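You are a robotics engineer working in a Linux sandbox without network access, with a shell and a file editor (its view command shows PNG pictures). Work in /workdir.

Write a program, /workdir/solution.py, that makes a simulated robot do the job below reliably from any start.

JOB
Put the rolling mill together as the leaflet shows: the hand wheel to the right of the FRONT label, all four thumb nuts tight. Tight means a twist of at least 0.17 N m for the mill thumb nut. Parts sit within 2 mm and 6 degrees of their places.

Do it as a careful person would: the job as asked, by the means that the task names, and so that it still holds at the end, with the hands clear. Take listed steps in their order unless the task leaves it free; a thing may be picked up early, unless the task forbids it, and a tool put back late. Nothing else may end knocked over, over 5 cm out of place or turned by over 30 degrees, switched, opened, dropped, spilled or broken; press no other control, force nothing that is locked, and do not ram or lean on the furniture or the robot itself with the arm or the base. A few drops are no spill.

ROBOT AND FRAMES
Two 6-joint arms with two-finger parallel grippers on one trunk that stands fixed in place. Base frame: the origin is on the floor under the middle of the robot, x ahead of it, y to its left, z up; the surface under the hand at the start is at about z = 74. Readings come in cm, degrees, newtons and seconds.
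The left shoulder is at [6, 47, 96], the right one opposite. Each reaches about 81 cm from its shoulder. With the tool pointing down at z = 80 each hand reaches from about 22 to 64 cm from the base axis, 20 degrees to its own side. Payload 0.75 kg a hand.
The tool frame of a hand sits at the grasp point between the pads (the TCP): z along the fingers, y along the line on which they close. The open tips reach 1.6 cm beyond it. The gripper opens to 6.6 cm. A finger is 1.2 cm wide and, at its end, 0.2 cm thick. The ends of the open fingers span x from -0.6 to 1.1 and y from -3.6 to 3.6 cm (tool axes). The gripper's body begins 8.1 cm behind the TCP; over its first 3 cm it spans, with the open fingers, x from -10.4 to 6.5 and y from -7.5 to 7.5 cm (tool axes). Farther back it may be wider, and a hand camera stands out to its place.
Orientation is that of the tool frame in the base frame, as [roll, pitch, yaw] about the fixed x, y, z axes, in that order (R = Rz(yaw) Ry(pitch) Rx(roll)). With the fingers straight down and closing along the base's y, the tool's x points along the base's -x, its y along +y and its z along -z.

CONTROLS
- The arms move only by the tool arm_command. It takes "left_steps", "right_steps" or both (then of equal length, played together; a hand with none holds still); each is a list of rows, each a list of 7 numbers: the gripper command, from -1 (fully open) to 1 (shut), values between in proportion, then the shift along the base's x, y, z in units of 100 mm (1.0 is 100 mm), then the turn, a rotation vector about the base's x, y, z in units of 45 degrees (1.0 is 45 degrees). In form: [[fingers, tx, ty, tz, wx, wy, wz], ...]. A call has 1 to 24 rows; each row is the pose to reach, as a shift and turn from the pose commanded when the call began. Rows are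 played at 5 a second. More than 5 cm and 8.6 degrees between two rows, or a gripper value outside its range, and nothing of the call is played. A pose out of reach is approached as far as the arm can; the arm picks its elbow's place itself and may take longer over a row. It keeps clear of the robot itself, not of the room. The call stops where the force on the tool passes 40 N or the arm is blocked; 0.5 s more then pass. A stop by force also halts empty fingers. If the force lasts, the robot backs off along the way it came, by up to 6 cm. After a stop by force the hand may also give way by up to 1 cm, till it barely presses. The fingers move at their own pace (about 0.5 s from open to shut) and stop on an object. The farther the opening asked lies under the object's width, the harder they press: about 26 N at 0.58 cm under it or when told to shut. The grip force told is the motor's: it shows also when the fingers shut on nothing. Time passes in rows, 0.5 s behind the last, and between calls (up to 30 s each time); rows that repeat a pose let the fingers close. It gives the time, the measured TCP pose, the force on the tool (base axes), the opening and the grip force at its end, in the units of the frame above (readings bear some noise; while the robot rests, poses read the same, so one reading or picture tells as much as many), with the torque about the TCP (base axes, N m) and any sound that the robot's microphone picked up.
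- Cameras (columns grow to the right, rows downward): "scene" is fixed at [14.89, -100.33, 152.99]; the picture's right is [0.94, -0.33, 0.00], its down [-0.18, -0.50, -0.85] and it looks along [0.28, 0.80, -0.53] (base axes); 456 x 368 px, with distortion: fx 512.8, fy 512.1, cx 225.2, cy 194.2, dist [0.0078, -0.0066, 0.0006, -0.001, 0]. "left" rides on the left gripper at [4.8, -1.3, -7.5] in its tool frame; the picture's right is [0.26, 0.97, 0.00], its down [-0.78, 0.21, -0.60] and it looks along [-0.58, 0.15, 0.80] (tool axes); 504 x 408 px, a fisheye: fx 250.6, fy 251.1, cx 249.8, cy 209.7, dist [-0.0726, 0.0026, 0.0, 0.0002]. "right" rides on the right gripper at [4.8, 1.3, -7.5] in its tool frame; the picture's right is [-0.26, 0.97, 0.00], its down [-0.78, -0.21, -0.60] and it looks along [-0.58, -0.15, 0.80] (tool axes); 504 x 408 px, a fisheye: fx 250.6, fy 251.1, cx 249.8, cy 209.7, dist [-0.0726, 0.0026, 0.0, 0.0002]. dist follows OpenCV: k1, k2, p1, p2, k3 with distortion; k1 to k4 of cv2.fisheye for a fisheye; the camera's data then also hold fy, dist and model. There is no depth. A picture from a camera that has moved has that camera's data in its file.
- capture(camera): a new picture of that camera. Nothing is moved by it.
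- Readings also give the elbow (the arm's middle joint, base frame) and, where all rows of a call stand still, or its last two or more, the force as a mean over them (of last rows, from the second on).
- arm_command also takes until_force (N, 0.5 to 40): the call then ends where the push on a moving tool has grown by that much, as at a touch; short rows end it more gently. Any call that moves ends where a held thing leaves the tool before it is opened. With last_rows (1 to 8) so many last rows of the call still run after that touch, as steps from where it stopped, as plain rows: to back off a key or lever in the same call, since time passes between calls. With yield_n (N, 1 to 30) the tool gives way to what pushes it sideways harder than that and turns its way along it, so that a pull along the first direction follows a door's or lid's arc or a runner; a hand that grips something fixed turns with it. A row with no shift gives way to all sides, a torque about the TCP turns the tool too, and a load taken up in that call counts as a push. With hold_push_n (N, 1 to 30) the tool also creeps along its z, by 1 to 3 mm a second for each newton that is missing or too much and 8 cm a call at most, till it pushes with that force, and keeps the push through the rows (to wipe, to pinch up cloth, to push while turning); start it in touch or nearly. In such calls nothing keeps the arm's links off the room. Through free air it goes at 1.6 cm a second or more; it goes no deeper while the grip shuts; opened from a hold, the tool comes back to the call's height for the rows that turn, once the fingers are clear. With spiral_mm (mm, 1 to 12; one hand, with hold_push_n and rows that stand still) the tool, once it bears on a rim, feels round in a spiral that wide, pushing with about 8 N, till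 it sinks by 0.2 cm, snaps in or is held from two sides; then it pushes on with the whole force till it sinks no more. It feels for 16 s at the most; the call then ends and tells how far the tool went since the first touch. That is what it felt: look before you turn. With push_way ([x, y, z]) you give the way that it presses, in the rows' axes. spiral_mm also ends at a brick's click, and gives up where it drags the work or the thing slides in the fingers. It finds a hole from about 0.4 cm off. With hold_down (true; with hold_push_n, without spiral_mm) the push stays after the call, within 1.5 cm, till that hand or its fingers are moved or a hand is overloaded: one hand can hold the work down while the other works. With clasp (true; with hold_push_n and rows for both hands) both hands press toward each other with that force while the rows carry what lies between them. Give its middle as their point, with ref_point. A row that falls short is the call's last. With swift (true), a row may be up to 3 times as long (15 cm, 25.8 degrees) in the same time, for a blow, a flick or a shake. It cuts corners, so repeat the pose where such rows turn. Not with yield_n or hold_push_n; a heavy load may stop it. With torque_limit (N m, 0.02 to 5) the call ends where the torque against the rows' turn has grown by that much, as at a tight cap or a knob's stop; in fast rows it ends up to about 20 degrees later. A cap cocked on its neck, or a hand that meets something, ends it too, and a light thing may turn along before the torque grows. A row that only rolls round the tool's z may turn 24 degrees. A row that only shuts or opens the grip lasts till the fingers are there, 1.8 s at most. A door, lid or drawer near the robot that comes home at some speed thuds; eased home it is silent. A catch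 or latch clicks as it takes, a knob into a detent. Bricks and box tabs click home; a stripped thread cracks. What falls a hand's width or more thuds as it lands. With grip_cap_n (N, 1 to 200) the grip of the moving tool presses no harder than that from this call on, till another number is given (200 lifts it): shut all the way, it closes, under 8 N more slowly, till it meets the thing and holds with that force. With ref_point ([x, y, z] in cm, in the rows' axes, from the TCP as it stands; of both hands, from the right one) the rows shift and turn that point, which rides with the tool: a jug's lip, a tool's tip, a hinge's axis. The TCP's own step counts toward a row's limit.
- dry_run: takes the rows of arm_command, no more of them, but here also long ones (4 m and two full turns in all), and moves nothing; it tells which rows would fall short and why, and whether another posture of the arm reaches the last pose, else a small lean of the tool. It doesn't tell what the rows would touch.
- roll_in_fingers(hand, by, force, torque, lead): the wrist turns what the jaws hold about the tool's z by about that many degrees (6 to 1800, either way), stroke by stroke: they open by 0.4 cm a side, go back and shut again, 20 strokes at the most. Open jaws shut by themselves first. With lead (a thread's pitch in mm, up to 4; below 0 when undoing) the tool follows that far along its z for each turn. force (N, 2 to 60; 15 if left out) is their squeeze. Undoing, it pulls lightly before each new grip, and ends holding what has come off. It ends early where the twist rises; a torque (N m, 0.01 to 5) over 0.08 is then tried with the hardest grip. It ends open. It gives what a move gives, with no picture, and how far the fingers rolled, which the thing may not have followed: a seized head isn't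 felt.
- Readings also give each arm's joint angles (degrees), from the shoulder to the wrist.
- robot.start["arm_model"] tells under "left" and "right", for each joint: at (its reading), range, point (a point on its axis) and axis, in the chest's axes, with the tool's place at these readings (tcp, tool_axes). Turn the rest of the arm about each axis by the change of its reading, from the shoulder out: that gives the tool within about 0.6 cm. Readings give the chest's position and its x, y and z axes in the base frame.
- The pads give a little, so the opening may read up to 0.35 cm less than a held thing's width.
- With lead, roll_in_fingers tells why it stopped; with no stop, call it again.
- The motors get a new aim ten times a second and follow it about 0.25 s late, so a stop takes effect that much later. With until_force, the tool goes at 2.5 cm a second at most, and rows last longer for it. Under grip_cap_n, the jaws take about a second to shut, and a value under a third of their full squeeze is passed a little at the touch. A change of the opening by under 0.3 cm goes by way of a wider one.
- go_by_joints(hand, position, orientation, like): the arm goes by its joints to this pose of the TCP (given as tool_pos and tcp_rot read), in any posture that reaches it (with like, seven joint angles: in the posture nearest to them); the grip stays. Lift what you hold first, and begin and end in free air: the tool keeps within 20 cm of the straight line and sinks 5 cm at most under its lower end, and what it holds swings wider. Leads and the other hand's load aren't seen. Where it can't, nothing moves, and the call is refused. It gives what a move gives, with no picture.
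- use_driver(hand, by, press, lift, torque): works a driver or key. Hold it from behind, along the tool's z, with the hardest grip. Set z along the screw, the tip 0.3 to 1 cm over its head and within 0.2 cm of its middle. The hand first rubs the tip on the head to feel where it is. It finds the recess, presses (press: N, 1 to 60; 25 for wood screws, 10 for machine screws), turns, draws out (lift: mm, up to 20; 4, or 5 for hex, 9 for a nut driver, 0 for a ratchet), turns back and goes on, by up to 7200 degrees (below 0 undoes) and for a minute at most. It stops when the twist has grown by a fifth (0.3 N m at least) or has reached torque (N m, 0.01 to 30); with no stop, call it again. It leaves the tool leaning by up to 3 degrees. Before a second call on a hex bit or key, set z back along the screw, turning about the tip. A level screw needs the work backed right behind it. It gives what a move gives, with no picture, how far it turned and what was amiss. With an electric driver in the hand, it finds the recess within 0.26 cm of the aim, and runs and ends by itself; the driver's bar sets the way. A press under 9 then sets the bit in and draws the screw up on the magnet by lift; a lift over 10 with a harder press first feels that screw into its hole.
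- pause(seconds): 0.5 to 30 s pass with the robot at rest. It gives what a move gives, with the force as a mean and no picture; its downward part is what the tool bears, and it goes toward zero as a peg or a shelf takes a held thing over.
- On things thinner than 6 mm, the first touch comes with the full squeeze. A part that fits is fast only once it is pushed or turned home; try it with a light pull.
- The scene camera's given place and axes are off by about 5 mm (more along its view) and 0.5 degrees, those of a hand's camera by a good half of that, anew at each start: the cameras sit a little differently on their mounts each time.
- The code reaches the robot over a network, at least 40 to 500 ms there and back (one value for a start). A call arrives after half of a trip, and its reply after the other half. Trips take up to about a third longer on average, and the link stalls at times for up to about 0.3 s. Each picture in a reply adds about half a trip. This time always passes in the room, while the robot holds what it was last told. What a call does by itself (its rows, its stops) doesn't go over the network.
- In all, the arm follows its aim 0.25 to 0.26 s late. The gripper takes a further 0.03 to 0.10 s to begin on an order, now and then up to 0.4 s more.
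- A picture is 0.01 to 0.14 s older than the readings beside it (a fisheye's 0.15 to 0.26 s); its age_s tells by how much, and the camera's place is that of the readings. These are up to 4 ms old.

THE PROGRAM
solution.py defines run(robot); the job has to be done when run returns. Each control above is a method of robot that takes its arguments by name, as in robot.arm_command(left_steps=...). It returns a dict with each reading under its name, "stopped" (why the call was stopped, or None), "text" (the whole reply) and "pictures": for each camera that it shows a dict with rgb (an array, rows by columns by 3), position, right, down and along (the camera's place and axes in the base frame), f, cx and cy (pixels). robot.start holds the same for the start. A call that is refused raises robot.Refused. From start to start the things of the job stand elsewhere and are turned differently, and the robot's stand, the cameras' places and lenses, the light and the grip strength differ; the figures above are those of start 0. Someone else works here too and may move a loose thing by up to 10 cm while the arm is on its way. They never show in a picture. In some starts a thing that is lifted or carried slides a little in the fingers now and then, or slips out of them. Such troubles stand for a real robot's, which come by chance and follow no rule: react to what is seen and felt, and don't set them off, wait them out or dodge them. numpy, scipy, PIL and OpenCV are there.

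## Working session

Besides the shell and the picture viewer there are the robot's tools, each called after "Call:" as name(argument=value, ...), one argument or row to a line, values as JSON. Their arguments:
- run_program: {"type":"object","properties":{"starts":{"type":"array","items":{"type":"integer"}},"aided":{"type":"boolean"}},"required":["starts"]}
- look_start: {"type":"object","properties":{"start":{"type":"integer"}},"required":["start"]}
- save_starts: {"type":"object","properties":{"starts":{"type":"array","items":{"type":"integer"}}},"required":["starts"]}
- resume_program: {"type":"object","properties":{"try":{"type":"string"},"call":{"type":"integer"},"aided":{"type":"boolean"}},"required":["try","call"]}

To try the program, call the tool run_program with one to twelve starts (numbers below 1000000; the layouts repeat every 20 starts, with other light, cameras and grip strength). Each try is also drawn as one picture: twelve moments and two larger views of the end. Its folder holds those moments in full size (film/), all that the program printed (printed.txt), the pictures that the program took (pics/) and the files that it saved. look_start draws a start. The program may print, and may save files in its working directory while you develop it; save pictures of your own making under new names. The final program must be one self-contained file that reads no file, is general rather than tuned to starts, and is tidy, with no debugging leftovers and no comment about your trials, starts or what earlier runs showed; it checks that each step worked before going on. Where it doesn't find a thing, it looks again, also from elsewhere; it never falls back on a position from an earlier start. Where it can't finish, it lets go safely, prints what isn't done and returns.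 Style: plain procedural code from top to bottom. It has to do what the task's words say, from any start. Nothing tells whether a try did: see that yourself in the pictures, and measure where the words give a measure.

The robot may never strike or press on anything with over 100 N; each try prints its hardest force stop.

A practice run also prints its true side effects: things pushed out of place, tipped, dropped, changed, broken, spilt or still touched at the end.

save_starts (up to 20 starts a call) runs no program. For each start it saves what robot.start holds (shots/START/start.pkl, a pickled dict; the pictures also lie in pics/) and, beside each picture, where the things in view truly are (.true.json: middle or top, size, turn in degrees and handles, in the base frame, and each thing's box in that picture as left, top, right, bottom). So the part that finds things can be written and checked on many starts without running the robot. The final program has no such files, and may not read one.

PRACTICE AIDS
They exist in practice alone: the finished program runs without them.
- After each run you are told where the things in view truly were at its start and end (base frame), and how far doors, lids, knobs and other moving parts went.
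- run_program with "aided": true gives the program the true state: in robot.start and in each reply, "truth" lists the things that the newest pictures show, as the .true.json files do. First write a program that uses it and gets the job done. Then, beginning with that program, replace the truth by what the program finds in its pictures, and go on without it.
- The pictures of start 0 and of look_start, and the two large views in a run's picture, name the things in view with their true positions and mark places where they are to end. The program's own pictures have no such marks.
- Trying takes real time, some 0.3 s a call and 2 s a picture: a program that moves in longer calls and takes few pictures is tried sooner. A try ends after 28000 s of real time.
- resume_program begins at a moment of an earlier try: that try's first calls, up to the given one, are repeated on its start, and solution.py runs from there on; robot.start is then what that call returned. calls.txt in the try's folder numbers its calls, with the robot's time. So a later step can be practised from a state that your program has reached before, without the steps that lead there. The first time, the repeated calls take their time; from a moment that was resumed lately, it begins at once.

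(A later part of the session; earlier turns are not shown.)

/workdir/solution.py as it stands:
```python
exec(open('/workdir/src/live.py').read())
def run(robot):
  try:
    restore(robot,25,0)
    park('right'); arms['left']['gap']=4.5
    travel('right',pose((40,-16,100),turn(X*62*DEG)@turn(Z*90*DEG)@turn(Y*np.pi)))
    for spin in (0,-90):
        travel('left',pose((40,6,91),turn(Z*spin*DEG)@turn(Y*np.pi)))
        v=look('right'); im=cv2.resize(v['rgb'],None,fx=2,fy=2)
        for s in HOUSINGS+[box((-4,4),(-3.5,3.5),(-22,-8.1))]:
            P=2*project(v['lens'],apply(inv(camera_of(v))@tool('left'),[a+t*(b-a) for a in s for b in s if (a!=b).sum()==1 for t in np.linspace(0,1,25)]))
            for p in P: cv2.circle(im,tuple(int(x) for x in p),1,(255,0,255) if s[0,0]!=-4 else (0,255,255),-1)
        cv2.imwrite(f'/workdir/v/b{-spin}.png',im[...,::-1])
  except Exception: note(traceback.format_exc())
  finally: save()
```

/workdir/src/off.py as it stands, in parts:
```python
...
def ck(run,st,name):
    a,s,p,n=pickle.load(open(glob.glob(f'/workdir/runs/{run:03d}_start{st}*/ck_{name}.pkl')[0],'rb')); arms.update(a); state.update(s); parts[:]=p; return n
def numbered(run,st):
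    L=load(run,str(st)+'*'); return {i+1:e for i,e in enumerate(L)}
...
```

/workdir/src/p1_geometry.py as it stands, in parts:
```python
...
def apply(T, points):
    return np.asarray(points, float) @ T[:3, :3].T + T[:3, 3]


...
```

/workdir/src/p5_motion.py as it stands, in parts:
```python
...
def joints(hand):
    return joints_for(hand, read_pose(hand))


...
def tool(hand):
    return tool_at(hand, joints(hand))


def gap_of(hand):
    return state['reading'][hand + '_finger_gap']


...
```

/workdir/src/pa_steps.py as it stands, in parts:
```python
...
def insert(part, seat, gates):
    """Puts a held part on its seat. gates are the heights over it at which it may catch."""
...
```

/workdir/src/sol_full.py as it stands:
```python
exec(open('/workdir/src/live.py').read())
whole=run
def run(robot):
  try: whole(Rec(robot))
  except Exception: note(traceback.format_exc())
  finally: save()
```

```bash
cd /workdir/src && cat pa_steps.py
```

```text
# ---------------------------------------------------------------- picking up and setting down

WEIGHTS = {'wheel': 5.0, 'roller': 3.7, 'yoke': 4.7, 'double': 1.3, 'cap': 0.8, 'bronze': 0.6, 'nut': 0.2, 'gear': 0.9,
           'handle': 1.1}


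def level_slack(T, across, height, tilt, spin):
    """The covariance, in a part's own axes, of errors that are given in the room's axes."""
    R = np.kron(np.eye(2), T[:3, :3])
    return R.T @ slack_of((across, across, height), (tilt, tilt, spin)) @ R


def backed_off(T, distance):
    """A tool pose moved up along the faces of its fingers."""
    return pose(distance * unit(Z - T[2, 1] * T[:3, 1])) @ T


def held_pose(part):
    return tool(part['hand']) @ part['held']


def lose(part, why):
    """Gives a part up for lost, so that it will be looked for."""
    if part['hand']:
        part['pose'], state['dropped'] = held_pose(part), True
        arms[part['hand']].update(load=None, force=0 * Z)
    state['last seen'][part['kind']] = part['pose']
    forget(part)
    raise Trouble(f'the {part["kind"]} {why}')


def see_held(part, view, radius):
    """Finds how a part sits in the fingers. Tells how well it is seen."""
    guess = held_pose(part)
    tips = inv(part['held']) @ pose(TIPS)
    carry = np.kron(np.eye(2), tips[:3, :3])
    carry[:3, 3:] = np.cross(tips[:3, 3], tips[:3, :3].T).T
    slack = carry @ slack_of((0.05 + 0.3 * radius, 0.08, 0.05 + 0.2 * radius), (1.5, 2 + 6 * radius, 2 + 3 * radius)) @ carry.T
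    found = locate(view, part['kind'], guess, slack, radius, neighbours(guess[:3, 3], part))
    note('  held %.2f' % found['score'], brief(inv(tips) @ inv(guess) @ found['pose'] @ tips), gap_of(part['hand']))  # dev
    part.update(pose=found['pose'], held=inv(tool(part['hand'])) @ found['pose'])
    return found['score']


def reach_for(hand, T, width):
    set_gap(hand, width + PLAY)
    slide(hand, backed_off(T, 0.25))
    settle(hand, T, TIPS, 0.1, 0.13)


def pick(part, hand, grip, width):
    park(OTHER[hand])
    arms[hand]['gap'] = OPEN
    travel(hand, backed_off(part['pose'] @ grip, 4.5))
    found = locate(look(hand), part['kind'], part['pose'], level_slack(part['pose'], 0.5, 0.15, 2, 5), 1.0,
                   neighbours(part['pose'][:3, 3], part))
    note('  pick %.2f' % found['score'], brief(found['pose']), brief(inv(part['pose']) @ found['pose']))  # dev
    if found['score'] < 0.22:
        lose(part, 'is not where it was')
    part.update(pose=found['pose'], taken=found['pose'])
    reach_for(hand, part['pose'] @ grip, width)
    set_gap(hand, 0)
    if not 0.55 * width < gap_of(hand) < width + 0.7:
        note('  gap', gap_of(hand), width)  # dev
        set_gap(hand, width + PLAY)
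        lose(part, 'was missed')
    part.update(hand=hand, width=width, held=inv(tool(hand)) @ part['pose'])
    part['held'][1, 3] = inv(grip)[1, 3]
    arms[hand].update(load=part, force=WEIGHTS[part['kind']] * Z)
    slide(hand, raised(tool(hand), 3))
    before = held_pose(part)
    if see_held(part, look(hand), 0.5) < 0.2 or (before - part['pose'])[2, 3] > 0.25:
        raise Trouble(f'the {part["kind"]} sits badly in the fingers')


def let_go(part, play, distance):
    hand = part['hand']
    part['hand'] = None
    arms[hand].update(load=None, force=0 * Z)
    set_gap(hand, gap_of(hand) + play)
    slide(hand, backed_off(tool(hand), distance))


def set_down(part, T):
    hand = part['hand']
    travel(hand, raised(T, 1.6) @ inv(part['held']))
    slide(hand, raised(T, 0.6) @ inv(part['held']))
    for height in (-0.1, -0.45):
        if (held_pose(part) - T)[2, 3] > 0.25:
            slide(hand, raised(T, height) @ inv(part['held']), 0.6, free=False)
    up = T[:3, :3] @ np.round(T[2, :3])
    part['pose'] = T if T is part['taken'] else lying(part['kind'], held_pose(part)[:3, 3], turn_onto(up, Z) @ T[:3, :3])
    note('  down', brief(inv(T) @ held_pose(part)))  # dev
    let_go(part, PLAY, 4.5)


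# ---------------------------------------------------------------- putting parts into the mill

def move_mill(T):
    state['work'] = T
    for part in parts:
        if part['seat'] is not None:
            part['pose'] = T @ part['seat']


def see_mill(view, radius=0.0):
    """Corrects the pose of the mill by a view of all that is built so far."""
    built = [part for part in parts if part['seat'] is not None]
    SHAPES['mill'] = {'edges': np.vstack([moved(part['seat'], SHAPES[part['kind']]['edges']) for part in built
                                          if part['kind'] not in BLOCKS + ROLLERS]),
                      'faces': [f for part in built for f in faces_in(part['seat'], SHAPES[part['kind']]['faces'])],
                      'corners': SHAPES['frame']['corners']}
    others = [part for part in neighbours(state['work'][:3, 3]) if part['seat'] is None]
    found = locate(view, 'mill', state['work'], slack_of(0.3 + radius / 2, (0.4, 0.4, 1 + 3 * radius)), radius, others)
    note('  mill %.2f %d' % (found['score'], found['count']), brief(inv(state['work']) @ found['pose']))  # dev
    state['astray'] = found['score'] < 0.25
    if state['astray']:
        raise Trouble('the mill is not where it was')
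    move_mill(found['pose'])


def off_seat(part, seat):
    """How far a held part is from its seat, in the mill's axes."""
    return (inv(state['work']) @ held_pose(part) - seat)[:3, 3]


def over_seat(part, seat, height):
    """The tool pose that holds a part at a height over its seat."""
    return state['work'] @ raised(seat, height) @ inv(part['held'])


def foot_of(part, seat):
    """The point of a held part that goes in first, in the tool frame."""
    return apply(part['held'], seat[2, :3] * (SHAPES[part['kind']]['corners'] @ seat[2, :3]).min())


def line_up(part, seat, height):
    """Brings a held part to a height over its seat, by sight."""
    hand = part['hand']
    for tries in range(4):
        view = look(hand)
        see_held(part, view, 0.0 if tries else 0.4)
        see_mill(view, 0.0 if tries else 0.6)
        note('  line', off_seat(part, seat), turn_of((inv(state['work']) @ held_pose(part) @ inv(seat))[:3, :3]) / DEG)  # dev
        if np.all(abs(off_seat(part, seat) - (height + 0.45) * Z) < (0.3, 0.3, 0.45)):
            break
        slide(hand, over_seat(part, seat, height + 0.45))
    lower(part, seat, height)
    settle(hand, over_seat(part, seat, height), foot_of(part, seat), 0.035, 0.17)
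    note('  line', off_seat(part, seat))  # dev


def lower(part, seat, height):
    """Aims a held part at a height over its seat. Tells how far it stays above that."""
    hand, T = part['hand'], over_seat(part, seat, height)
    q = joints_at(hand, T)
    if abs(q[0] - joints(hand)[0]) < 0.25 * DEG:
        q[0] = joints(hand)[0]
    follow(hand, [trimmed(hand, q, T, foot_of(part, seat))[0]], 0.7, free=False)
    note('  lower %.2f' % height, off_seat(part, seat), state['reading'][hand + '_force'], gap_of(hand))  # dev
    return off_seat(part, seat)[2] - height


def feel(part, seat, radius):
    """Rubs a held part round in a widening spiral, by the wrist, so that it finds its way in."""
    hand, q, foot = part['hand'], joints(part['hand']), foot_of(part, seat)
    middle, aims = over_seat(part, seat, off_seat(part, seat)[2]), []
    pivot = pose(apply(middle, foot))
    for share in [*np.linspace(0, 1, 23), 0]:
        angle = 6 * np.pi * share
        sway = pose(radius * share ** 0.7 * turn(Z * angle)[0], turn(Z * 1.5 * DEG * np.sin(1.4 * angle)))
        wrist = aim_for(hand, trimmed(hand, q, pivot @ sway @ inv(pivot) @ middle, foot)[0])
        aims.append(np.r_[arms[hand]['aim'][:3], wrist[3:]])
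    play(hand, aims)
    note('  feel', off_seat(part, seat), state['reading'][hand + '_force'], gap_of(hand))  # dev


def sink(part, seat, heights, radius):
    """Lowers a held part through heights, feeling for the way where it is held up. Tells whether it got there."""
    for height in heights:
        if lower(part, seat, height) > 0.33:
            feel(part, seat, radius)
            if off_seat(part, seat)[2] - height > 0.25:
                return False
    return True


def press_home(part, seat):
    """Presses a held part onto its seat. Tells whether it is seen to be there."""
    if lower(part, seat, -0.3) > 0.42:
        feel(part, seat, 0.2)
    view = look(part['hand'])
    see_held(part, view, 0.0)
    see_mill(view)
    note('  home', off_seat(part, seat))  # dev
    return np.all(abs(off_seat(part, seat)) < ((0.17, 0.17, 0.25) if part['kind'] == 'nut' else (0.3, 0.5, 0.4)))


def insert(part, seat, gates):
    """Puts a held part on its seat. gates are the heights over it at which it may catch."""
    hand = part['hand']
    travel(hand, over_seat(part, seat, gates[0] + 1.6))
    for radius in (0.2, 0.25, 0.35) * 2:
        for gate, next_gate in zip(gates, gates[1:] + (-0.2,)):
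            if gate == gates[0] or part['kind'] in ROLLERS:
                line_up(part, seat, gate + 0.3)
            count = int((gate - next_gate - 0.8) / 1.5 + 1.8)
            if not sink(part, seat, np.linspace(gate - 0.5, next_gate + 0.35, count), radius):
                break
        else:
            if press_home(part, seat):
                part.update(seat=seat, pose=state['work'] @ seat)
                let_go(part, LET_GO, max(gates[0], 3))
                return
        note('RETRY')  # dev
        slide(hand, over_seat(part, seat, gates[0] + 0.9), 1.2, free=False)
        regain_aim(hand)
    raise Trouble(f'the {part["kind"]} does not go in')


def sits_on(T, seat):
    actual = inv(state['work']) @ T
    return np.all(abs(actual - seat)[:3, 3] < 0.35) and length(turn_of((actual @ inv(seat))[:3, :3])) < 13 * DEG


def check_seated(part, hand, gates):
    """Looks whether a part that was just let go sits on its seat, not higher up, and notes how it does."""
    set_gap(hand, OPEN if part['kind'] not in ROLLERS else 4.5)
    view, seat, part['seat'] = look(hand), part['seat'], None
    see_mill(view)
    found = max((locate(view, part['kind'], state['work'] @ raised(seat, height), slack_of(0.15, 3), 0,
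                        neighbours(part['pose'][:3, 3], part)) for height in (0, *gates)), key=lambda found: found['score'])
    actual = inv(state['work']) @ found['pose']
    shift, twisted = (actual - seat)[:3, 3], turn_of((actual @ inv(seat))[:3, :3])
    note('  SEATED', part['kind'], '%.2f %d' % (found['score'], found['count']), shift, twisted / DEG, true_of(part))  # dev
    if found['score'] < 0.24 or not sits_on(found['pose'], seat):
        lose(part, 'is not seen on its seat')
    part['seat'] = pose(seat[:3, 3] + np.clip(shift, -0.07, 0.07) * [1, 1, 0], turn(twisted * Z) @ seat[:3, :3])
    move_mill(state['work'])


def seated_at(kind, seat):
    return next((part for part in parts if part['kind'] == kind and part['seat'] is not None
                 and length((part['seat'] - seat)[:3, 3]) < 1), None)


def loose(kind, seat):
    """The loose part of a kind that lies nearest to a seat."""
    if missing(kind):
        search(kind, seat)
    return min((part for part in parts if part['kind'] == kind and part['seat'] is None),
               key=lambda part: length((part['pose'] - state['work'] @ seat)[:3, 3]))


def clear_ground(ground, mill, spared=None):
    """Sets aside the small parts that lie on some ground or too near the mill's next place. Tells whether there were any."""
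    state['lane'] = ground
    in_the_way = [part for part in parts if is_small(part) and part is not spared
                  and (cKDTree(ground).query(footprint(part['kind'], part['pose']))[0].min() < 1.1
                       or mill is not state['work'] and hemmed_in(part, mill))]
    for part in in_the_way:
        seats = next(seats for kind, seats, _ in STEPS if kind == part['kind'])
        hand, grip, width, goal, _ = plan(part, seats, mill, aside=True)
        pick(part, hand, grip, width)
        set_down(part, goal)
    state['lane'] = ground[:0]
    return bool(in_the_way)


def mount(kind, seats, gates):
    if seated_at(kind, seats[0]):
        return
    part = loose(kind, seats[0])
    depths = (0, 0.6) if kind == 'nut' else (0,)
    part['seat'] = next((seat for seat in seats for depth in depths if sits_on(part['pose'], raised(seat, -depth))), None)
    if part['seat'] is not None:
        return
    for _ in range(7):
        hand, grip, width, goal, seat = plan(part, seats, state['work'])
        if seat is not None:
            pick(part, hand, grip, width)
            insert(part, seat, gates)
            return check_seated(part, hand, gates)
        if not clear_ground(footprint(kind, goal), state['work'], part):
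            pick(part, hand, grip, width)
            set_down(part, goal)
    raise Trouble(f'the {kind} cannot be brought to the mill')


# ---------------------------------------------------------------- tightening the nuts

NUT_POINT = np.array([0.35, 0.0, 1.48])
NUT_DOWN = 12.08
# Twists in N m: that which tells that a nut is down, that with which it is tightened, and that which it must then bear.
SNUG, FIRM, TIGHT = 0.12, 0.28, 0.2


def rolled(hand, stud, roll, height=11.95):
    """The upright tool pose with the fingertips round a stud at a height and the last joint at a roll."""
    T = state['work'] @ pose((*stud, height), turn(np.pi * Y))
    ahead = (roll - joints_at(hand, T)[5] + np.pi) % (2 * np.pi) - np.pi
    return T @ spun(Z * SIDE[hand] * ahead) @ pose(-NUT_POINT)


def roll_to(hand, stud, roll, pace, **options):
    """Rolls the fingers round a stud, while the rest of the wrist keeps them centred on it."""
    q, aim, aims = joints(hand), arms[hand]['aim'], []
    for angle in np.linspace(aim[5], roll, int(abs(roll - aim[5]) / pace) + 2)[1:]:
        wrist = aim_for(hand, trimmed(hand, np.r_[q[:5], angle], rolled(hand, stud, angle), NUT_POINT)[0])
        aims.append(np.r_[aim[:3], wrist[3:5], angle])
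    play(hand, aims, swift=pace > 8 * DEG, **options)


def twist(hand, stud, start, by, limit):
    """Grips a nut at a roll and turns it on, both in degrees. Tells whether its twist rose to the limit."""
    first, last = SIDE[hand] * DEG * np.array([start, start + by])
    roll_to(hand, stud, first, 23.8 * DEG)
    settle(hand, rolled(hand, stud, first), NUT_POINT, 0.1, 0.2)
    set_gap(hand, 0)
    if not 1.9 < gap_of(hand) < 2.7:
        set_gap(hand, 3.6)
        lose(seated_at('nut', pose((*stud, 12.4))), 'was missed')
    roll_to(hand, stud, last, by / 13.9 * DEG, torque_limit=limit)
    note('  twist', limit, gap_of(hand), state['reading'][hand + '_finger_force'], round(SIDE[hand] * joints(hand)[5] / DEG - start), apply(inv(state['work']) @ tool(hand), NUT_POINT) - (*stud, 12))  # dev
    met = 'torque' in (state['reading']['stopped'] or '')
    set_gap(hand, 3.6)
    if not arms[hand]['sure']:
        regain_aim(hand)
        slide(hand, rolled(hand, stud, joints(hand)[5]), free=False)
    return met


def tighten(kind, seats, gates):
    mount(kind, seats, gates)
    nut, stud = seated_at(kind, seats[0]), seats[0][:2, 3]
    hand = min(SIDE, key=lambda h: length(nut['pose'][:3, 3] - SHOULDER[h]))
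    park(OTHER[hand])
    arms[hand]['gap'] = 4.0
    travel(hand, rolled(hand, stud, -165 * DEG * SIDE[hand], 15))
    see_mill(look(hand), 0.6)
    slide(hand, rolled(hand, stud, -165 * DEG * SIDE[hand], 12.1))
    for _ in range(14):
        if twist(hand, stud, -165, 330, SNUG):
            twist(hand, stud, -150, 50, FIRM)
            if twist(hand, stud, -140, 40, TIGHT):
                break
    else:
        raise Trouble('a nut does not come tight')
    slide(hand, raised(tool(hand), 3))
    nut['seat'] = pose((*stud, NUT_DOWN))
    check_seated(nut, hand, (0.5,))
```

```bash
cd /workdir && cp src/sol_full.py solution.py && df -h /workdir | tail -1 && du -sh runs
```

```text
/dev/vda        252G  4.1G   78G   5% /
2.7G	runs
```

Call:
run_program(
  starts=[60,64,71,70,74,67],
  aided=true,
)

```text
start 60: the program ran to its end; ended at 1406 s after 1003 calls; force stops 1, the hardest at 40 N; side effects: none; picture: runs/030_start60/film.png
truly, at the start (base frame, cm): bronze bearing block middle [35.1, 28.9, 75.6], turned -172.0 degrees; bronze bearing block middle [51.6, 34.9, 74.8], turned 74.0 degrees; hand wheel roller middle [55.4, 23.1, 77.9], turned -90.0 degrees; double bearing block middle [40.4, 28.2, 76.3], turned 121.0 degrees; double bearing block middle [59.8, 36.6, 75.5], turned -94.0 degrees; plain roller middle [62.7, 24.0, 77.9], turned -90.0 degrees; blue bearing cap middle [47.0, 15.2, 76.0], turned 28.0 degrees; blue bearing cap middle [72.6, 27.3, 75.2], turned -128.0 degrees; mill yoke middle [65.5, -18.4, 76.5], turned 170.0 degrees; adjusting gear middle [42.8, -15.4, 75.8], turned -89.0 degrees; adjusting gear middle [51.8, -28.1, 75.6], turned 18.0 degrees; gap handle middle [32.9, -4.1, 76.4], turned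 97.0 degrees; mill thumb nut middle [40.1, 20.6, 75.5], turned 104.0 degrees; mill thumb nut middle [40.0, 3.2, 75.5], turned -90.0 degrees; mill thumb nut middle [40.1, -1.7, 75.5], turned -130.0 degrees; mill thumb nut middle [40.0, -8.4, 75.5], turned -90.0 degrees
truly, at the end (base frame, cm): bronze bearing block middle [52.6, -1.2, 79.0], turned 84.0 degrees; bronze bearing block middle [53.5, 7.2, 79.0], turned 84.0 degrees; hand wheel roller middle [53.0, 2.1, 79.7], turned -96.0 degrees; double bearing block middle [52.6, -1.2, 81.3], turned 84.0 degrees; double bearing block middle [53.6, 7.2, 81.3], turned -96.0 degrees; plain roller middle [53.1, 2.9, 82.8], turned -96.0 degrees; blue bearing cap middle [52.6, -1.2, 84.1], turned 84.0 degrees; blue bearing cap middle [53.5, 7.3, 84.1], turned -96.0 degrees; mill yoke middle [53.1, 3.1, 86.7], turned -96.0 degrees; adjusting gear middle [52.6, -1.1, 87.4], turned -129.0 degrees; adjusting gear middle [53.5, 7.3, 87.4], turned 160.0 degrees; gap handle middle [53.1, 3.1, 88.8], turned 84.0 degrees; mill thumb nut middle [49.3, 7.7, 86.9], turned 89.0 degrees; mill thumb nut middle [57.8, 6.7, 86.9], turned -107.0 degrees; mill thumb nut middle [48.3, -0.7, 86.9], turned -145.0 degrees; mill thumb nut middle [56.9, -1.6, 86.9], turned -129.0 degrees
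The mill is assembled.

start 64: the program ran to its end; ended at 1646 s after 899 calls; force stops 0; side effects: none; picture: runs/030_start64/film.png
truly, at the start (base frame, cm): bronze bearing block middle [30.1, 32.3, 75.6], turned 133.0 degrees; bronze bearing block middle [63.0, 33.2, 75.2], turned 178.0 degrees; hand wheel roller middle [50.4, 28.1, 77.9], turned -90.0 degrees; double bearing block middle [56.1, 39.7, 75.9], turned -73.0 degrees; double bearing block middle [26.9, 25.7, 75.5], turned 3.0 degrees; plain roller middle [57.7, 29.0, 77.9], turned -90.0 degrees; blue bearing cap middle [54.5, -3.4, 76.0], turned -120.0 degrees; blue bearing cap middle [30.2, 39.6, 75.6], turned -61.0 degrees; mill yoke middle [47.8, -22.4, 76.3], turned -79.0 degrees; adjusting gear middle [29.5, 10.9, 75.7], turned -85.0 degrees; adjusting gear middle [27.6, -3.8, 75.4], turned 66.0 degrees; gap handle middle [34.1, -17.4, 77.2], turned 53.0 degrees; mill thumb nut middle [34.9, 16.8, 75.5], turned -148.0 degrees; mill thumb nut middle [35.0, 8.2, 75.5], turned -90.0 degrees; mill thumb nut middle [35.0, 2.4, 75.5], turned -90.0 degrees; mill thumb nut middle [35.0, -3.4, 75.5], turned -90.0 degrees
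truly, at the end (base frame, cm): bronze bearing block middle [48.6, 4.3, 79.0], turned 87.0 degrees; hand wheel roller middle [48.7, 7.6, 79.7], turned -92.0 degrees; double bearing block middle [48.6, 4.3, 81.3], turned 87.0 degrees; plain roller middle [48.8, 8.5, 82.8], turned -93.0 degrees; blue bearing cap middle [48.6, 4.3, 84.1], turned -93.0 degrees; mill yoke middle [48.6, 8.4, 86.7], turned -93.0 degrees; adjusting gear middle [48.4, 4.2, 87.4], turned -58.0 degrees; adjusting gear middle [48.8, 12.7, 87.4], turned 120.0 degrees; gap handle middle [48.6, 8.5, 88.8], turned 88.0 degrees; mill thumb nut middle [44.6, 12.9, 86.9], turned -77.0 degrees; mill thumb nut middle [44.2, 4.5, 86.9], turned -103.0 degrees; mill thumb nut middle [53.2, 12.5, 86.9], turned -149.0 degrees; mill thumb nut middle [52.8, 4.1, 86.9], turned -80.0 degrees
Trying again, because the double slipped from the fingers.
Trying again, because the handle is not where it was.
The mill is assembled.

start 71: the program ran to its end; ended at 1396 s after 868 calls; force stops 0; side effects: mill frame was pushed out of place; picture: runs/030_start71/film.png
truly, at the start (base frame, cm): bronze bearing block middle [29.1, 19.7, 75.4], turned 162.0 degrees; bronze bearing block middle [34.6, 17.0, 75.6], turned -23.0 degrees; hand wheel roller middle [50.4, 23.1, 77.9], turned -90.0 degrees; double bearing block middle [28.0, 4.3, 75.5], turned -156.0 degrees; double bearing block middle [59.2, 6.9, 76.3], turned -16.0 degrees; plain roller middle [57.7, 24.0, 77.9], turned -90.0 degrees; blue bearing cap middle [50.5, 34.8, 75.6], turned 121.0 degrees; blue bearing cap middle [35.3, 27.5, 76.0], turned -141.0 degrees; mill yoke middle [48.9, -28.2, 76.3], turned 105.0 degrees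; adjusting gear middle [61.3, -15.6, 75.8], turned 88.0 degrees; adjusting gear middle [27.6, -15.4, 75.4], turned -123.0 degrees; gap handle middle [60.0, -24.4, 77.2], turned -66.0 degrees; mill thumb nut middle [36.4, 11.5, 75.5], turned 53.0 degrees; mill thumb nut middle [35.0, 3.2, 75.5], turned -90.0 degrees; mill thumb nut middle [36.2, -3.4, 75.5], turned -75.0 degrees; mill thumb nut middle [36.0, -11.8, 75.5], turned 167.0 degrees
truly, at the end (base frame, cm): bronze bearing block middle [39.3, 9.3, 79.0], turned -83.0 degrees; hand wheel roller middle [39.9, 4.2, 79.7], turned -83.0 degrees; double bearing block middle [40.3, 0.9, 81.3], turned -83.0 degrees; double bearing block middle [39.3, 9.3, 81.3], turned -83.0 degrees; plain roller middle [39.8, 5.0, 82.8], turned -83.0 degrees; blue bearing cap middle [39.3, 9.2, 84.1], turned 97.0 degrees; blue bearing cap middle [40.3, 0.9, 84.1], turned -83.0 degrees; mill yoke middle [39.7, 5.0, 86.7], turned -83.0 degrees; adjusting gear middle [61.3, -15.5, 75.8], turned 88.0 degrees; adjusting gear middle [27.5, -15.4, 75.4], turned -123.0 degrees; gap handle middle [60.0, -24.3, 77.2], turned -66.0 degrees; mill thumb nut middle [35.0, 8.7, 87.5], turned 74.0 degrees; mill thumb nut middle [43.6, 9.8, 87.5], turned -35.0 degrees; mill thumb nut middle [44.6, 1.4, 86.9], turned 146.0 degrees; mill thumb nut middle [36.0, 0.4, 87.5], turned -98.0 degrees; purple cloth middle [67.7, -42.3, 74.0], its own corners [[54.9, -29.3, 74.1], [54.5, -54.2, 74.1], [79.7, -54.9, 74.1], [80.1, -29.9, 74.2]], 100% lying open
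Trying again, because the nut was missed.
Trying again, because a nut was not found.
Trying again, because a nut was not found.
Trying again, because a nut was not found.
Trying again, because a nut was not found.
Trying again, because the nut is not where it was.
Not done: tightening a nut, tightening a nut, tightening a nut, tightening a nut, mounting a gear, mounting a gear, mounting a handle, putting the mill back.

start 70: the program ran to its end; ended at 1939 s after 1355 calls; force stops 3, the hardest at 40 N; side effects: none; picture: runs/030_start70/film.png
truly, at the start (base frame, cm): bronze bearing block middle [59.7, 34.3, 75.3], turned 161.0 degrees; bronze bearing block middle [36.2, 26.7, 75.6], turned 4.0 degrees; hand wheel roller middle [55.4, 23.1, 77.9], turned -90.0 degrees; double bearing block middle [48.9, 33.7, 76.0], turned 32.0 degrees; double bearing block middle [31.5, 15.3, 75.2], turned 171.0 degrees; plain roller middle [62.7, 24.0, 77.9], turned -90.0 degrees; blue bearing cap middle [46.3, 39.9, 75.2], turned -174.0 degrees; blue bearing cap middle [44.0, -8.5, 76.0], turned -15.0 degrees; mill yoke middle [55.3, -12.9, 77.0], turned 97.0 degrees; adjusting gear middle [33.2, -8.8, 75.5], turned 166.0 degrees; adjusting gear middle [52.8, -28.4, 75.5], turned 94.0 degrees; gap handle middle [35.8, -21.8, 77.2], turned -178.0 degrees; mill thumb nut middle [39.7, 12.1, 75.5], turned -6.0 degrees; mill thumb nut middle [40.4, 4.9, 75.5], turned -9.0 degrees; mill thumb nut middle [40.0, -2.6, 75.5], turned -90.0 degrees; mill thumb nut middle [40.0, -8.4, 75.5], turned -90.0 degrees
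truly, at the end (base frame, cm): bronze bearing block middle [51.4, 7.8, 79.0], turned 83.0 degrees; hand wheel roller middle [50.8, 2.7, 79.7], turned -97.0 degrees; double bearing block middle [50.4, -0.5, 81.3], turned 83.0 degrees; double bearing block middle [51.4, 7.8, 81.3], turned 85.0 degrees; plain roller middle [50.9, 3.6, 82.8], turned -97.0 degrees; blue bearing cap middle [51.4, 7.8, 84.1], turned -96.0 degrees; blue bearing cap middle [50.4, -0.5, 84.1], turned -97.0 degrees; mill yoke middle [51.0, 3.7, 86.7], turned 84.0 degrees; adjusting gear middle [50.5, -0.4, 87.4], turned -153.0 degrees; adjusting gear middle [51.4, 7.9, 87.4], turned -130.0 degrees; gap handle middle [51.0, 3.7, 88.8], turned 83.0 degrees; mill thumb nut middle [47.1, 8.3, 86.9], turned -109.0 degrees; mill thumb nut middle [55.7, 7.3, 86.9], turned -17.0 degrees; mill thumb nut middle [46.2, -0.1, 86.9], turned -103.0 degrees; mill thumb nut middle [54.7, -1.0, 86.9], turned -101.0 degrees
Trying again, because the bronze is not where it was.
Trying again, because the wheel does not go in.
Trying again, because the wheel does not go in.
Trying again, because the mill did not slide far enough.
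Trying again, because the mill did not slide far enough.
Trying again, because the mill is not where it was.
Trying again, because the frame was not found.
Trying again, because the frame was not found.
Trying again, because the frame was not found.
Not done: putting the mill back.

start 74: the program ran to its end; ended at 1056 s after 655 calls; force stops 0; side effects: mill frame was pushed out of place; picture: runs/030_start74/film.png
truly, at the start (base frame, cm): bronze bearing block middle [35.7, 25.8, 75.6], turned 106.0 degrees; bronze bearing block middle [67.8, 10.0, 75.3], turned -8.0 degrees; hand wheel roller middle [55.4, 23.1, 77.9], turned -90.0 degrees; double bearing block middle [55.3, 34.8, 75.9], turned -72.0 degrees; double bearing block middle [48.0, -10.7, 76.3], turned -124.0 degrees; plain roller middle [62.7, 24.0, 77.9], turned -90.0 degrees; blue bearing cap middle [37.7, 19.2, 76.0], turned -108.0 degrees; blue bearing cap middle [34.5, 38.4, 75.2], turned -94.0 degrees; mill yoke middle [59.5, -17.0, 77.1], turned -90.0 degrees; adjusting gear middle [48.6, -19.2, 75.8], turned 48.0 degrees; adjusting gear middle [34.6, -26.9, 75.7], turned 13.0 degrees; gap handle middle [54.7, -30.1, 76.4], turned 152.0 degrees; mill thumb nut middle [41.7, 9.1, 75.5], turned 133.0 degrees; mill thumb nut middle [40.0, 3.2, 75.5], turned -90.0 degrees; mill thumb nut middle [40.0, -2.6, 75.5], turned -90.0 degrees; mill thumb nut middle [40.6, -7.3, 75.5], turned -7.0 degrees
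truly, at the end (base frame, cm): hand wheel roller middle [41.1, 8.0, 79.7], turned -91.0 degrees; double bearing block middle [41.0, 4.7, 81.3], turned 89.0 degrees; plain roller middle [41.1, 8.9, 82.8], turned -91.0 degrees; blue bearing cap middle [41.0, 4.8, 84.1], turned -91.0 degrees; mill yoke middle [41.1, 8.9, 86.7], turned -91.0 degrees; adjusting gear middle [48.5, -19.2, 75.8], turned 48.0 degrees; adjusting gear middle [34.4, -26.9, 75.7], turned 13.0 degrees; gap handle middle [54.7, -30.1, 76.4], turned 152.0 degrees; mill thumb nut middle [36.9, 13.3, 87.5], turned 132.0 degrees; mill thumb nut middle [45.4, 13.1, 87.5], turned -90.0 degrees; mill thumb nut middle [45.3, 4.7, 87.3], turned 60.0 degrees; mill thumb nut middle [36.7, 4.9, 87.5], turned -10.0 degrees; mill frame middle [41.1, 9.0, 81.1], turned -91.0 degrees
Trying again, because the nut is not where it was.
Trying again, because the nut was missed.
Trying again, because the nut slipped from the fingers.
Trying again, because the nut slipped from the fingers.
Trying again, because the nut slipped from the fingers.
Trying again, because the nut slipped from the fingers.
Trying again, because the nut slipped from the fingers.
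Not done: tightening a nut, tightening a nut, tightening a nut, tightening a nut, mounting a gear, mounting a gear, mounting a handle, putting the mill back.

start 67: the program ran to its end; ended at 1056 s after 696 calls; force stops 0; side effects: mill frame was pushed out of place; picture: runs/030_start67/film.png
truly, at the start (base frame, cm): bronze bearing block middle [39.7, 25.0, 75.6], turned 145.0 degrees; bronze bearing block middle [63.4, 8.3, 75.6], turned -17.0 degrees; hand wheel roller middle [55.4, 23.1, 77.9], turned -90.0 degrees; double bearing block middle [35.2, -10.2, 76.3], turned 170.0 degrees; double bearing block middle [44.4, 14.0, 76.3], turned -70.0 degrees; plain roller middle [62.7, 24.0, 77.9], turned -90.0 degrees; blue bearing cap middle [63.9, 38.7, 75.2], turned -154.0 degrees; blue bearing cap middle [47.7, 40.7, 75.2], turned 47.0 degrees; mill yoke middle [64.5, -24.0, 76.6], turned 88.0 degrees; adjusting gear middle [50.9, -11.7, 75.8], turned 20.0 degrees; adjusting gear middle [51.0, -24.2, 75.8], turned -1.0 degrees; gap handle middle [36.8, -24.4, 77.2], turned 170.0 degrees; mill thumb nut middle [42.0, 8.4, 75.5], turned -167.0 degrees; mill thumb nut middle [40.0, 3.2, 75.5], turned -90.0 degrees; mill thumb nut middle [40.0, -2.6, 75.5], turned -90.0 degrees; mill thumb nut middle [41.3, -11.3, 75.5], turned 157.0 degrees
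truly, at the end (base frame, cm): hand wheel roller middle [41.6, 7.3, 79.7], turned -92.0 degrees; double bearing block middle [41.4, 4.1, 81.3], turned -93.0 degrees; plain roller middle [41.6, 8.3, 82.8], turned -92.0 degrees; blue bearing cap middle [41.4, 4.1, 84.1], turned 87.0 degrees; mill yoke middle [41.5, 8.2, 86.7], turned -93.0 degrees; adjusting gear middle [50.8, -11.7, 75.8], turned 20.0 degrees; adjusting gear middle [50.9, -24.2, 75.8], turned -1.0 degrees; gap handle middle [36.7, -24.4, 77.2], turned 170.0 degrees; mill thumb nut middle [37.5, 12.7, 87.5], turned 130.0 degrees; mill thumb nut middle [45.7, 3.9, 87.0], turned 144.0 degrees; mill thumb nut middle [46.1, 12.3, 87.5], turned -46.0 degrees; mill thumb nut middle [37.1, 4.3, 87.5], turned -122.0 degrees; mill frame middle [41.6, 8.3, 81.1], turned -93.0 degrees
Trying again, because the cap slipped from the fingers.
Trying again, because the cap is not seen on its seat.
Trying again, because the nut was missed.
Trying again, because the nut slipped from the fingers.
Trying again, because the nut slipped from the fingers.
Trying again, because the nut slipped from the fingers.
Trying again, because the nut slipped from the fingers.
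Trying again, because the nut slipped from the fingers.
Not done: tightening a nut, tightening a nut, tightening a nut, tightening a nut, mounting a gear, mounting a gear, mounting a handle, putting the mill back.
```

```bash
cd /workdir; for s in 71 74 67; do echo == $s; grep -n "TROUBLE the nut was missed" runs/030_start$s/out.txt | head -1; n=$(grep "TROUBLE the nut was missed" runs/030_start$s/out.txt | head -1 | sed 's/^\[\([0-9]*\).*/\1/'); ./lg 30 $s $((n-45)) $((n+25)); done
```

```text
== 71
416:[637 762s] TROUBLE the nut was missed
592 held .66 [-.01 -.01 -0. -.3 .43 .02] 2.22
592 mill .47 298 [.04 .01 -.01 .07 -.17 .08]
592 home [-.08 .1 .02]
596 mill .54 545 [-.07 .02 0. -.19 .22 -.01]
596 SEATED nut .58 62 [-.05 .04 .01] [-.42 -0. .79] ([33.7, 11.6, 87.5], 71.0, 0)
596 CHECKPOINT 14 cpu 42 clock 883.2
598 mill .45 520 [.14 -.16 -.06 -.27 -.4 -.01]
605 twist .12 2.21 32.7 329 [-.07 .07 -.32]
611 twist .12 2.21 33.2 329 [.08 -.04 -.1]
615 twist .12 2.21 32.8 329 [-.05 .04 -.15]
620 twist .12 2.21 32.8 329 [-.01 .01 -.19]
625 twist .12 2.21 32.8 329 [.01 0. .09]
630 twist .12 2.21 32.5 330 [0. -.02 -.32]
637 TROUBLE the nut was missed
643 below nut .0 [40.69 2.97 76.92 .04 .56 159.69]
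643 find nut False .09 [33.95 -5.25 75.28 -14.36 -.05 -.69]
643 find nut False .12 [49.1 -2.88 75.41 -9.15 -4.56 1.38]
643 find nut False .09 [48.46 10.3 75.34 9.04 -4.13 .84]
643 find nut False .09 [29.24 -3.18 75.46 -1.87 1.93 -.22]
643 find nut False .11 [41.45 -1.61 75.14 2.17 3.86 .68]
== 74
395:[583 728s] TROUBLE the nut was missed
538 held .63 [.01 -0. -.01 -.04 .11 .01] 2.21
538 mill .52 311 [.05 0. -.04 .04 -.17 .1]
538 line [-.05 -0. 1.53] [.29 .34 .13]
539 lower 1.00 [-.08 .01 .98] [1.1, -.9, 2.1] 2.21
543 line [.02 .01 .92]
544 lower .20 [.03 -.08 .74] [-1.1, 1.8, 8.3] 2.21
545 feel [-.12 .08 .08] [.0, -.2, 1.8] 2.19
546 lower -.30 [-.1 .08 .08] [1.1, -1.6, 11.1] 2.19
547 held .60 [.01 0. .01 -.21 .76 .03] 2.19
547 mill .50 301 [.06 -.01 0. .07 -.11 -.1]
547 home [-.14 .09 .07]
551 mill .52 550 [-.07 -.03 .03 -.42 .02 .16]
551 SEATED nut .52 62 [-.06 .04 .08] [.73 -.63 -.14] ([36.0, 13.6, 87.5], 136.0, 0)
551 CHECKPOINT 14 cpu 39 clock 863.1
553 mill .48 468 [.01 -.16 .03 -.18 .03 -.15]
560 twist .12 2.28 33.2 329 [.04 .03 -0.]
565 twist .12 2.24 32.9 329 [.01 .05 -.35]
574 twist .12 2.18 32.7 329 [.02 -.65 .77]
583 TROUBLE the nut was missed
589 below nut .48 [45.48 4.53 87.24 -1.17 -.15 2.4]
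589 plan nut [45.48 4.53 87.24 -1.17 -.15 2.4] cost .1 left seat lean 6 5 2.35 2
591 pick .61 [45.5 4.57 87.32 .19 -.43 3.62] [.02 .04 .08 1.35 -.32 1.21]
595 !! arm_command stopped in row 5 (left hand): the held thing left the tool; the commanded pose is now the measured one []
595 TROUBLE the nut slipped from the fingers
602 below nut .6 [45.53 4.46 87.3 .36 -1.7 5.3]
602 plan nut [45.53 4.46 87.3 .36 -1.7 5.3] cost .1 left seat lean 6 5 2.35 2
604 pick .51 [45.51 4.57 87.29 .03 -1.97 6.19] [-0. .11 -.01 -.33 -.26 .9]
== 67
390:[618 787s] TROUBLE the nut was missed
573 mill .48 510 [-.02 -.08 -.09 -.09 .01 -.34]
579 twist .12 2.24 33.1 329 [.04 .03 -.05]
586 twist .12 2.29 32.9 329 [-.01 .05 .07]
592 twist .12 2.29 33.2 329 [0. .05 -.17]
600 twist .12 2.27 33.6 329 [.02 .03 -.15]
609 twist .12 2.2 32.8 329 [.21 -.09 -.09]
618 TROUBLE the nut was missed
625 below nut .57 [46.08 4.03 87.21 2.81 -3.01 2.09]
625 plan nut [46.08 4.03 87.21 2.81 -3.01 2.09] cost .1 left seat lean 5 5 2.35 2
627 pick .65 [46.02 4.13 87.19 1.12 -2.66 3.48] [-.06 .1 -.02 -1.65 .41 1.42]
633 !! arm_command stopped in row 5 (left hand): the held thing left the tool; the commanded pose is now the measured one []
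633 TROUBLE the nut slipped from the fingers
640 below nut .65 [46.06 4.12 87.17 7.31 -4.31 2.85]
640 plan nut [46.06 4.12 87.17 7.31 -4.31 2.85] cost .4 left seat lean 5 10 2.35 2
642 pick .62 [46.04 4.24 87.33 2.55 -4.13 3.34] [0. .14 .14 -4.73 .34 .66]
```

```bash
cd /workdir && cat src/off.py; cat > src/t22.py <<'E'
import sys; sys.path.insert(0,'/workdir/src')
from off import *
run,s,a,b=map(int,sys.argv[1:5])
ck(run,s,14)
L=numbered(run,s)
stud=np.array(STUDS[0])
for n,e in L:
    if a<=n<=b and e['kind']=='move':
        state['reading']=e['r']; h='left'
        k=e['k']
        rows=k.get('left_steps')
        print(n,e['name'],len(rows) if rows else '',{x:y for x,y in k.items() if 'steps' not in x and x not in('like','position','orientation')},apply(inv(state['work'])@tool(h),NUT_POINT)-(*stud,12),joints(h)/DEG,e['r']['left_force'],gap_of(h))
E
python src/t22.py 30 74 553 584
```

```text
from t9 import *
import dev
dev.brief=brief; dev.BASE=[0]; dev.LOG=[]
def ck(run,st,name):
    a,s,p,n=pickle.load(open(glob.glob(f'/workdir/runs/{run:03d}_start{st}*/ck_{name}.pkl')[0],'rb')); arms.update(a); state.update(s); parts[:]=p; return n
def numbered(run,st):
    L=load(run,str(st)+'*'); return {i+1:e for i,e in enumerate(L)}
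def moves(run,st,base,a,b,h='left'):
    L=numbered(run,st)
    for n in range(a,b+1):
        e=L[n-base]; r=e['r']
        if e['kind']=='move': print(n,r['clock'],len(e['k'].get(h+'_steps',[])),r[h+'_tool_pos'],r[h+'_force'],r[h+'_wrist_torque'],r[h+'_finger_gap'],r[h+'_finger_force'],r[h+'_joint angles'][-1])
def aims_of(L):
    cmd={'left':None,'right':None}; out=[]
    for n,e in L.items():
        if e['kind']!='move': continue
        k,r=e['k'],e['r']
        if e['name']=='go_by_joints': cmd[k['hand']]=pose(k['position'],Rotation.from_euler('xyz',k['orientation'],True).as_matrix()); continue
        h='left' if 'left_steps' in k else 'right'
        if r['stopped'] or 'out of reach' in r['text']: cmd[h]=None
        if cmd[h] is None: continue
        row=np.array(k[h+'_steps'][-1]); cmd[h]=pose(cmd[h][:3,3]+10*row[1:4],turn(row[4:]*45*DEG)@cmd[h][:3,:3])
        state['reading']=r; out.append((n,h,joints_for(h,cmd[h]),joints(h),np.r_[r[h+'_force'],100*np.array(r[h+'_wrist_torque'])],r[h+'_finger_gap'],r[h+'_finger_force']))
    return outTraceback (most recent call last):
  File "/workdir/src/t22.py", line 2, in <module>
    from off import *
  File "/workdir/src/off.py", line 1, in <module>
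    from t9 import *
  File "/workdir/src/t9.py", line 2, in <module>
    exec(open('x2.py').read())
         ~~~~^^^^^^^^^
FileNotFoundError: [Errno 2] No such file or directory: 'x2.py'
```

```bash
cd /workdir/src && export OMP_NUM_THREADS=1 OPENBLAS_NUM_THREADS=1 && sed -i 's/^for n,e in L:/for n,e in L.items():/' t22.py && python t22.py 30 74 553 584 | cut -c1-220
```

```text
554 arm_command 5 {} [-0.11 -0.09 -0.18] [ 45.63  50.47  43.64   1.79  87.72 164.86] [1.8, -2.0, 3.1] 4.0
555 arm_command 1 {'swift': True} [-0.07 -0.12 -0.48] [ 45.6   50.87  43.45   1.86  87.64 164.82] [-4.4, 4.9, 2.3] 4.0
556 arm_command 2 {} [ 0.04 -0.16 -0.3 ] [ 45.58  50.75  43.33   1.74  87.53 164.8 ] [13.3, -13.9, -0.4] 4.0
557 arm_command 1 {} [-0.06 -0.06 -0.31] [ 45.6   50.81  43.24   1.74  87.98 164.94] [1.2, -1.2, -3.3] 4.0
558 arm_command 1 {} [ 0.05 -0.17  0.  ] [ 45.61  50.55  43.14   1.67  87.8  164.95] [12.6, -14.3, -0.6] 4.0
559 arm_command 2 {} [ 0.04 -0.14  0.06] [ 45.57  50.46  43.19   1.77  87.86 164.99] [1.7, -3.9, 0.8] 2.28
560 arm_command 14 {'swift': True, 'torque_limit': 0.12} [ 0.05 -0.11  0.04] [  45.5    50.29   43.57    2.38   87.55 -164.2 ] [12.4, -11.6, 0.2] 2.28
561 arm_command 2 {} [ 0.05 -0.1   0.04] [  45.49   50.28   43.59    2.37   87.55 -164.51] [2.4, -3.0, 0.6] 3.59
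562 arm_command 14 {'swift': True} [ 0.   -0.23  0.24] [ 45.51  50.19  43.37   2.16  87.66 164.51] [0.8, 0.1, -2.2] 3.59
563 arm_command 2 {} [-0.05 -0.08 -0.2 ] [ 45.52  50.77  43.11   1.96  88.1  165.05] [-9.0, 9.1, -0.8] 3.59
564 arm_command 2 {} [ 0.02 -0.1  -0.2 ] [ 45.5   50.72  43.2    1.92  87.83 165.02] [7.0, -5.9, 5.3] 2.24
565 arm_command 14 {'swift': True, 'torque_limit': 0.12} [ 0.02 -0.09 -0.31] [  45.41   50.96   42.94    2.64   88.05 -164.08] [-9.7, 9.9, 0.4] 2.24
566 arm_command 2 {} [ 0.02 -0.08 -0.32] [  45.41   50.97   42.94    2.62   88.07 -164.68] [4.8, -4.2, 0.6] 3.66
567 arm_command 14 {'swift': True} [ 0.75  2.3  -0.66] [ 43.53  50.9   43.77   1.35  90.55 163.19] [-0.6, 9.4, 8.0] 3.67
568 arm_command 2 {} [ 0.74  2.29 -0.65] [ 43.6   50.41  44.67   1.2   89.74 163.84] [9.1, -0.5, 2.2] 3.66
569 arm_command 2 {} [ 0.74  2.26 -0.65] [ 43.63  50.3   44.87   1.15  89.53 164.07] [6.0, 3.4, 1.2] 3.64
570 arm_command 1 {} [ 0.74  2.24 -0.64] [ 43.66  50.19  45.06   1.12  89.31 164.49] [5.5, 4.8, 0.5] 3.64
571 arm_command 1 {} [ 0.97  1.76 -0.66] [ 43.81  49.82  45.79   1.2   87.3  165.06] [13.6, -1.1, -4.7] 3.6
572 arm_command 1 {} [-0.43 -0.97  0.5 ] [ 46.17  48.66  45.84   2.56  84.82 165.13] [5.3, -2.7, -4.9] 3.69
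573 arm_command 2 {} [ 0.16 -0.65  0.63] [ 45.52  48.59  45.76   2.57  84.57 165.07] [11.3, -6.4, 0.0] 2.19
574 arm_command 14 {'swift': True, 'torque_limit': 0.12} [ 0.02 -0.78  0.81] [  45.77   48.42   45.71    2.88   84.64 -164.38] [17.8, -14.6, -2.0] 2.18
575 arm_command 2 {} [-0.7  -1.11  0.95] [  46.44   48.22   45.81    3.12   85.22 -164.7 ] [-0.5, 2.7, -4.1] 3.6
576 arm_command 14 {'swift': True} [-0.33 -1.02  1.31] [ 46.99  48.17  45.24   0.23  85.41 164.37] [1.4, -1.6, -2.5] 3.59
577 arm_command 2 {} [-0.56 -1.36  1.14] [ 46.53  48.28  45.36   2.54  84.94 165.6 ] [0.0, -1.9, 7.0] 3.57
578 arm_command 1 {} [-0.54 -1.35  1.12] [ 46.49  48.23  45.51   2.58  84.78 164.95] [3.8, -7.2, 11.3] 3.55
579 arm_command 1 {} [-0.53 -1.33  1.12] [ 46.48  48.32  45.32   2.56  84.97 164.75] [-3.0, -1.6, 10.5] 3.54
580 arm_command 1 {} [-0.52 -1.34  1.12] [ 46.57  48.52  44.94   2.3   85.28 165.18] [-7.9, 3.4, 9.2] 3.52
581 arm_command 1 {} [-0.52 -1.33  1.12] [ 46.59  48.75  44.5    2.25  85.68 165.21] [-7.3, 2.1, 10.8] 3.54
582 arm_command 2 {} [-0.17 -0.79  1.16] [ 46.07  48.83  44.25   2.    86.42 165.14] [-7.5, 3.6, 12.0] 0.0
583 arm_command 2 {} [1.15 0.11 1.13] [ 44.64  48.98  44.04   1.59  86.06 165.13] [1.9, 0.5, 13.1] 3.59
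584 arm_command 7 {} [1.25 0.56 3.3 ] [ 44.37  49.75  38.36   1.33  92.34 165.22] [-12.9, 12.0, -3.1] 3.6
```

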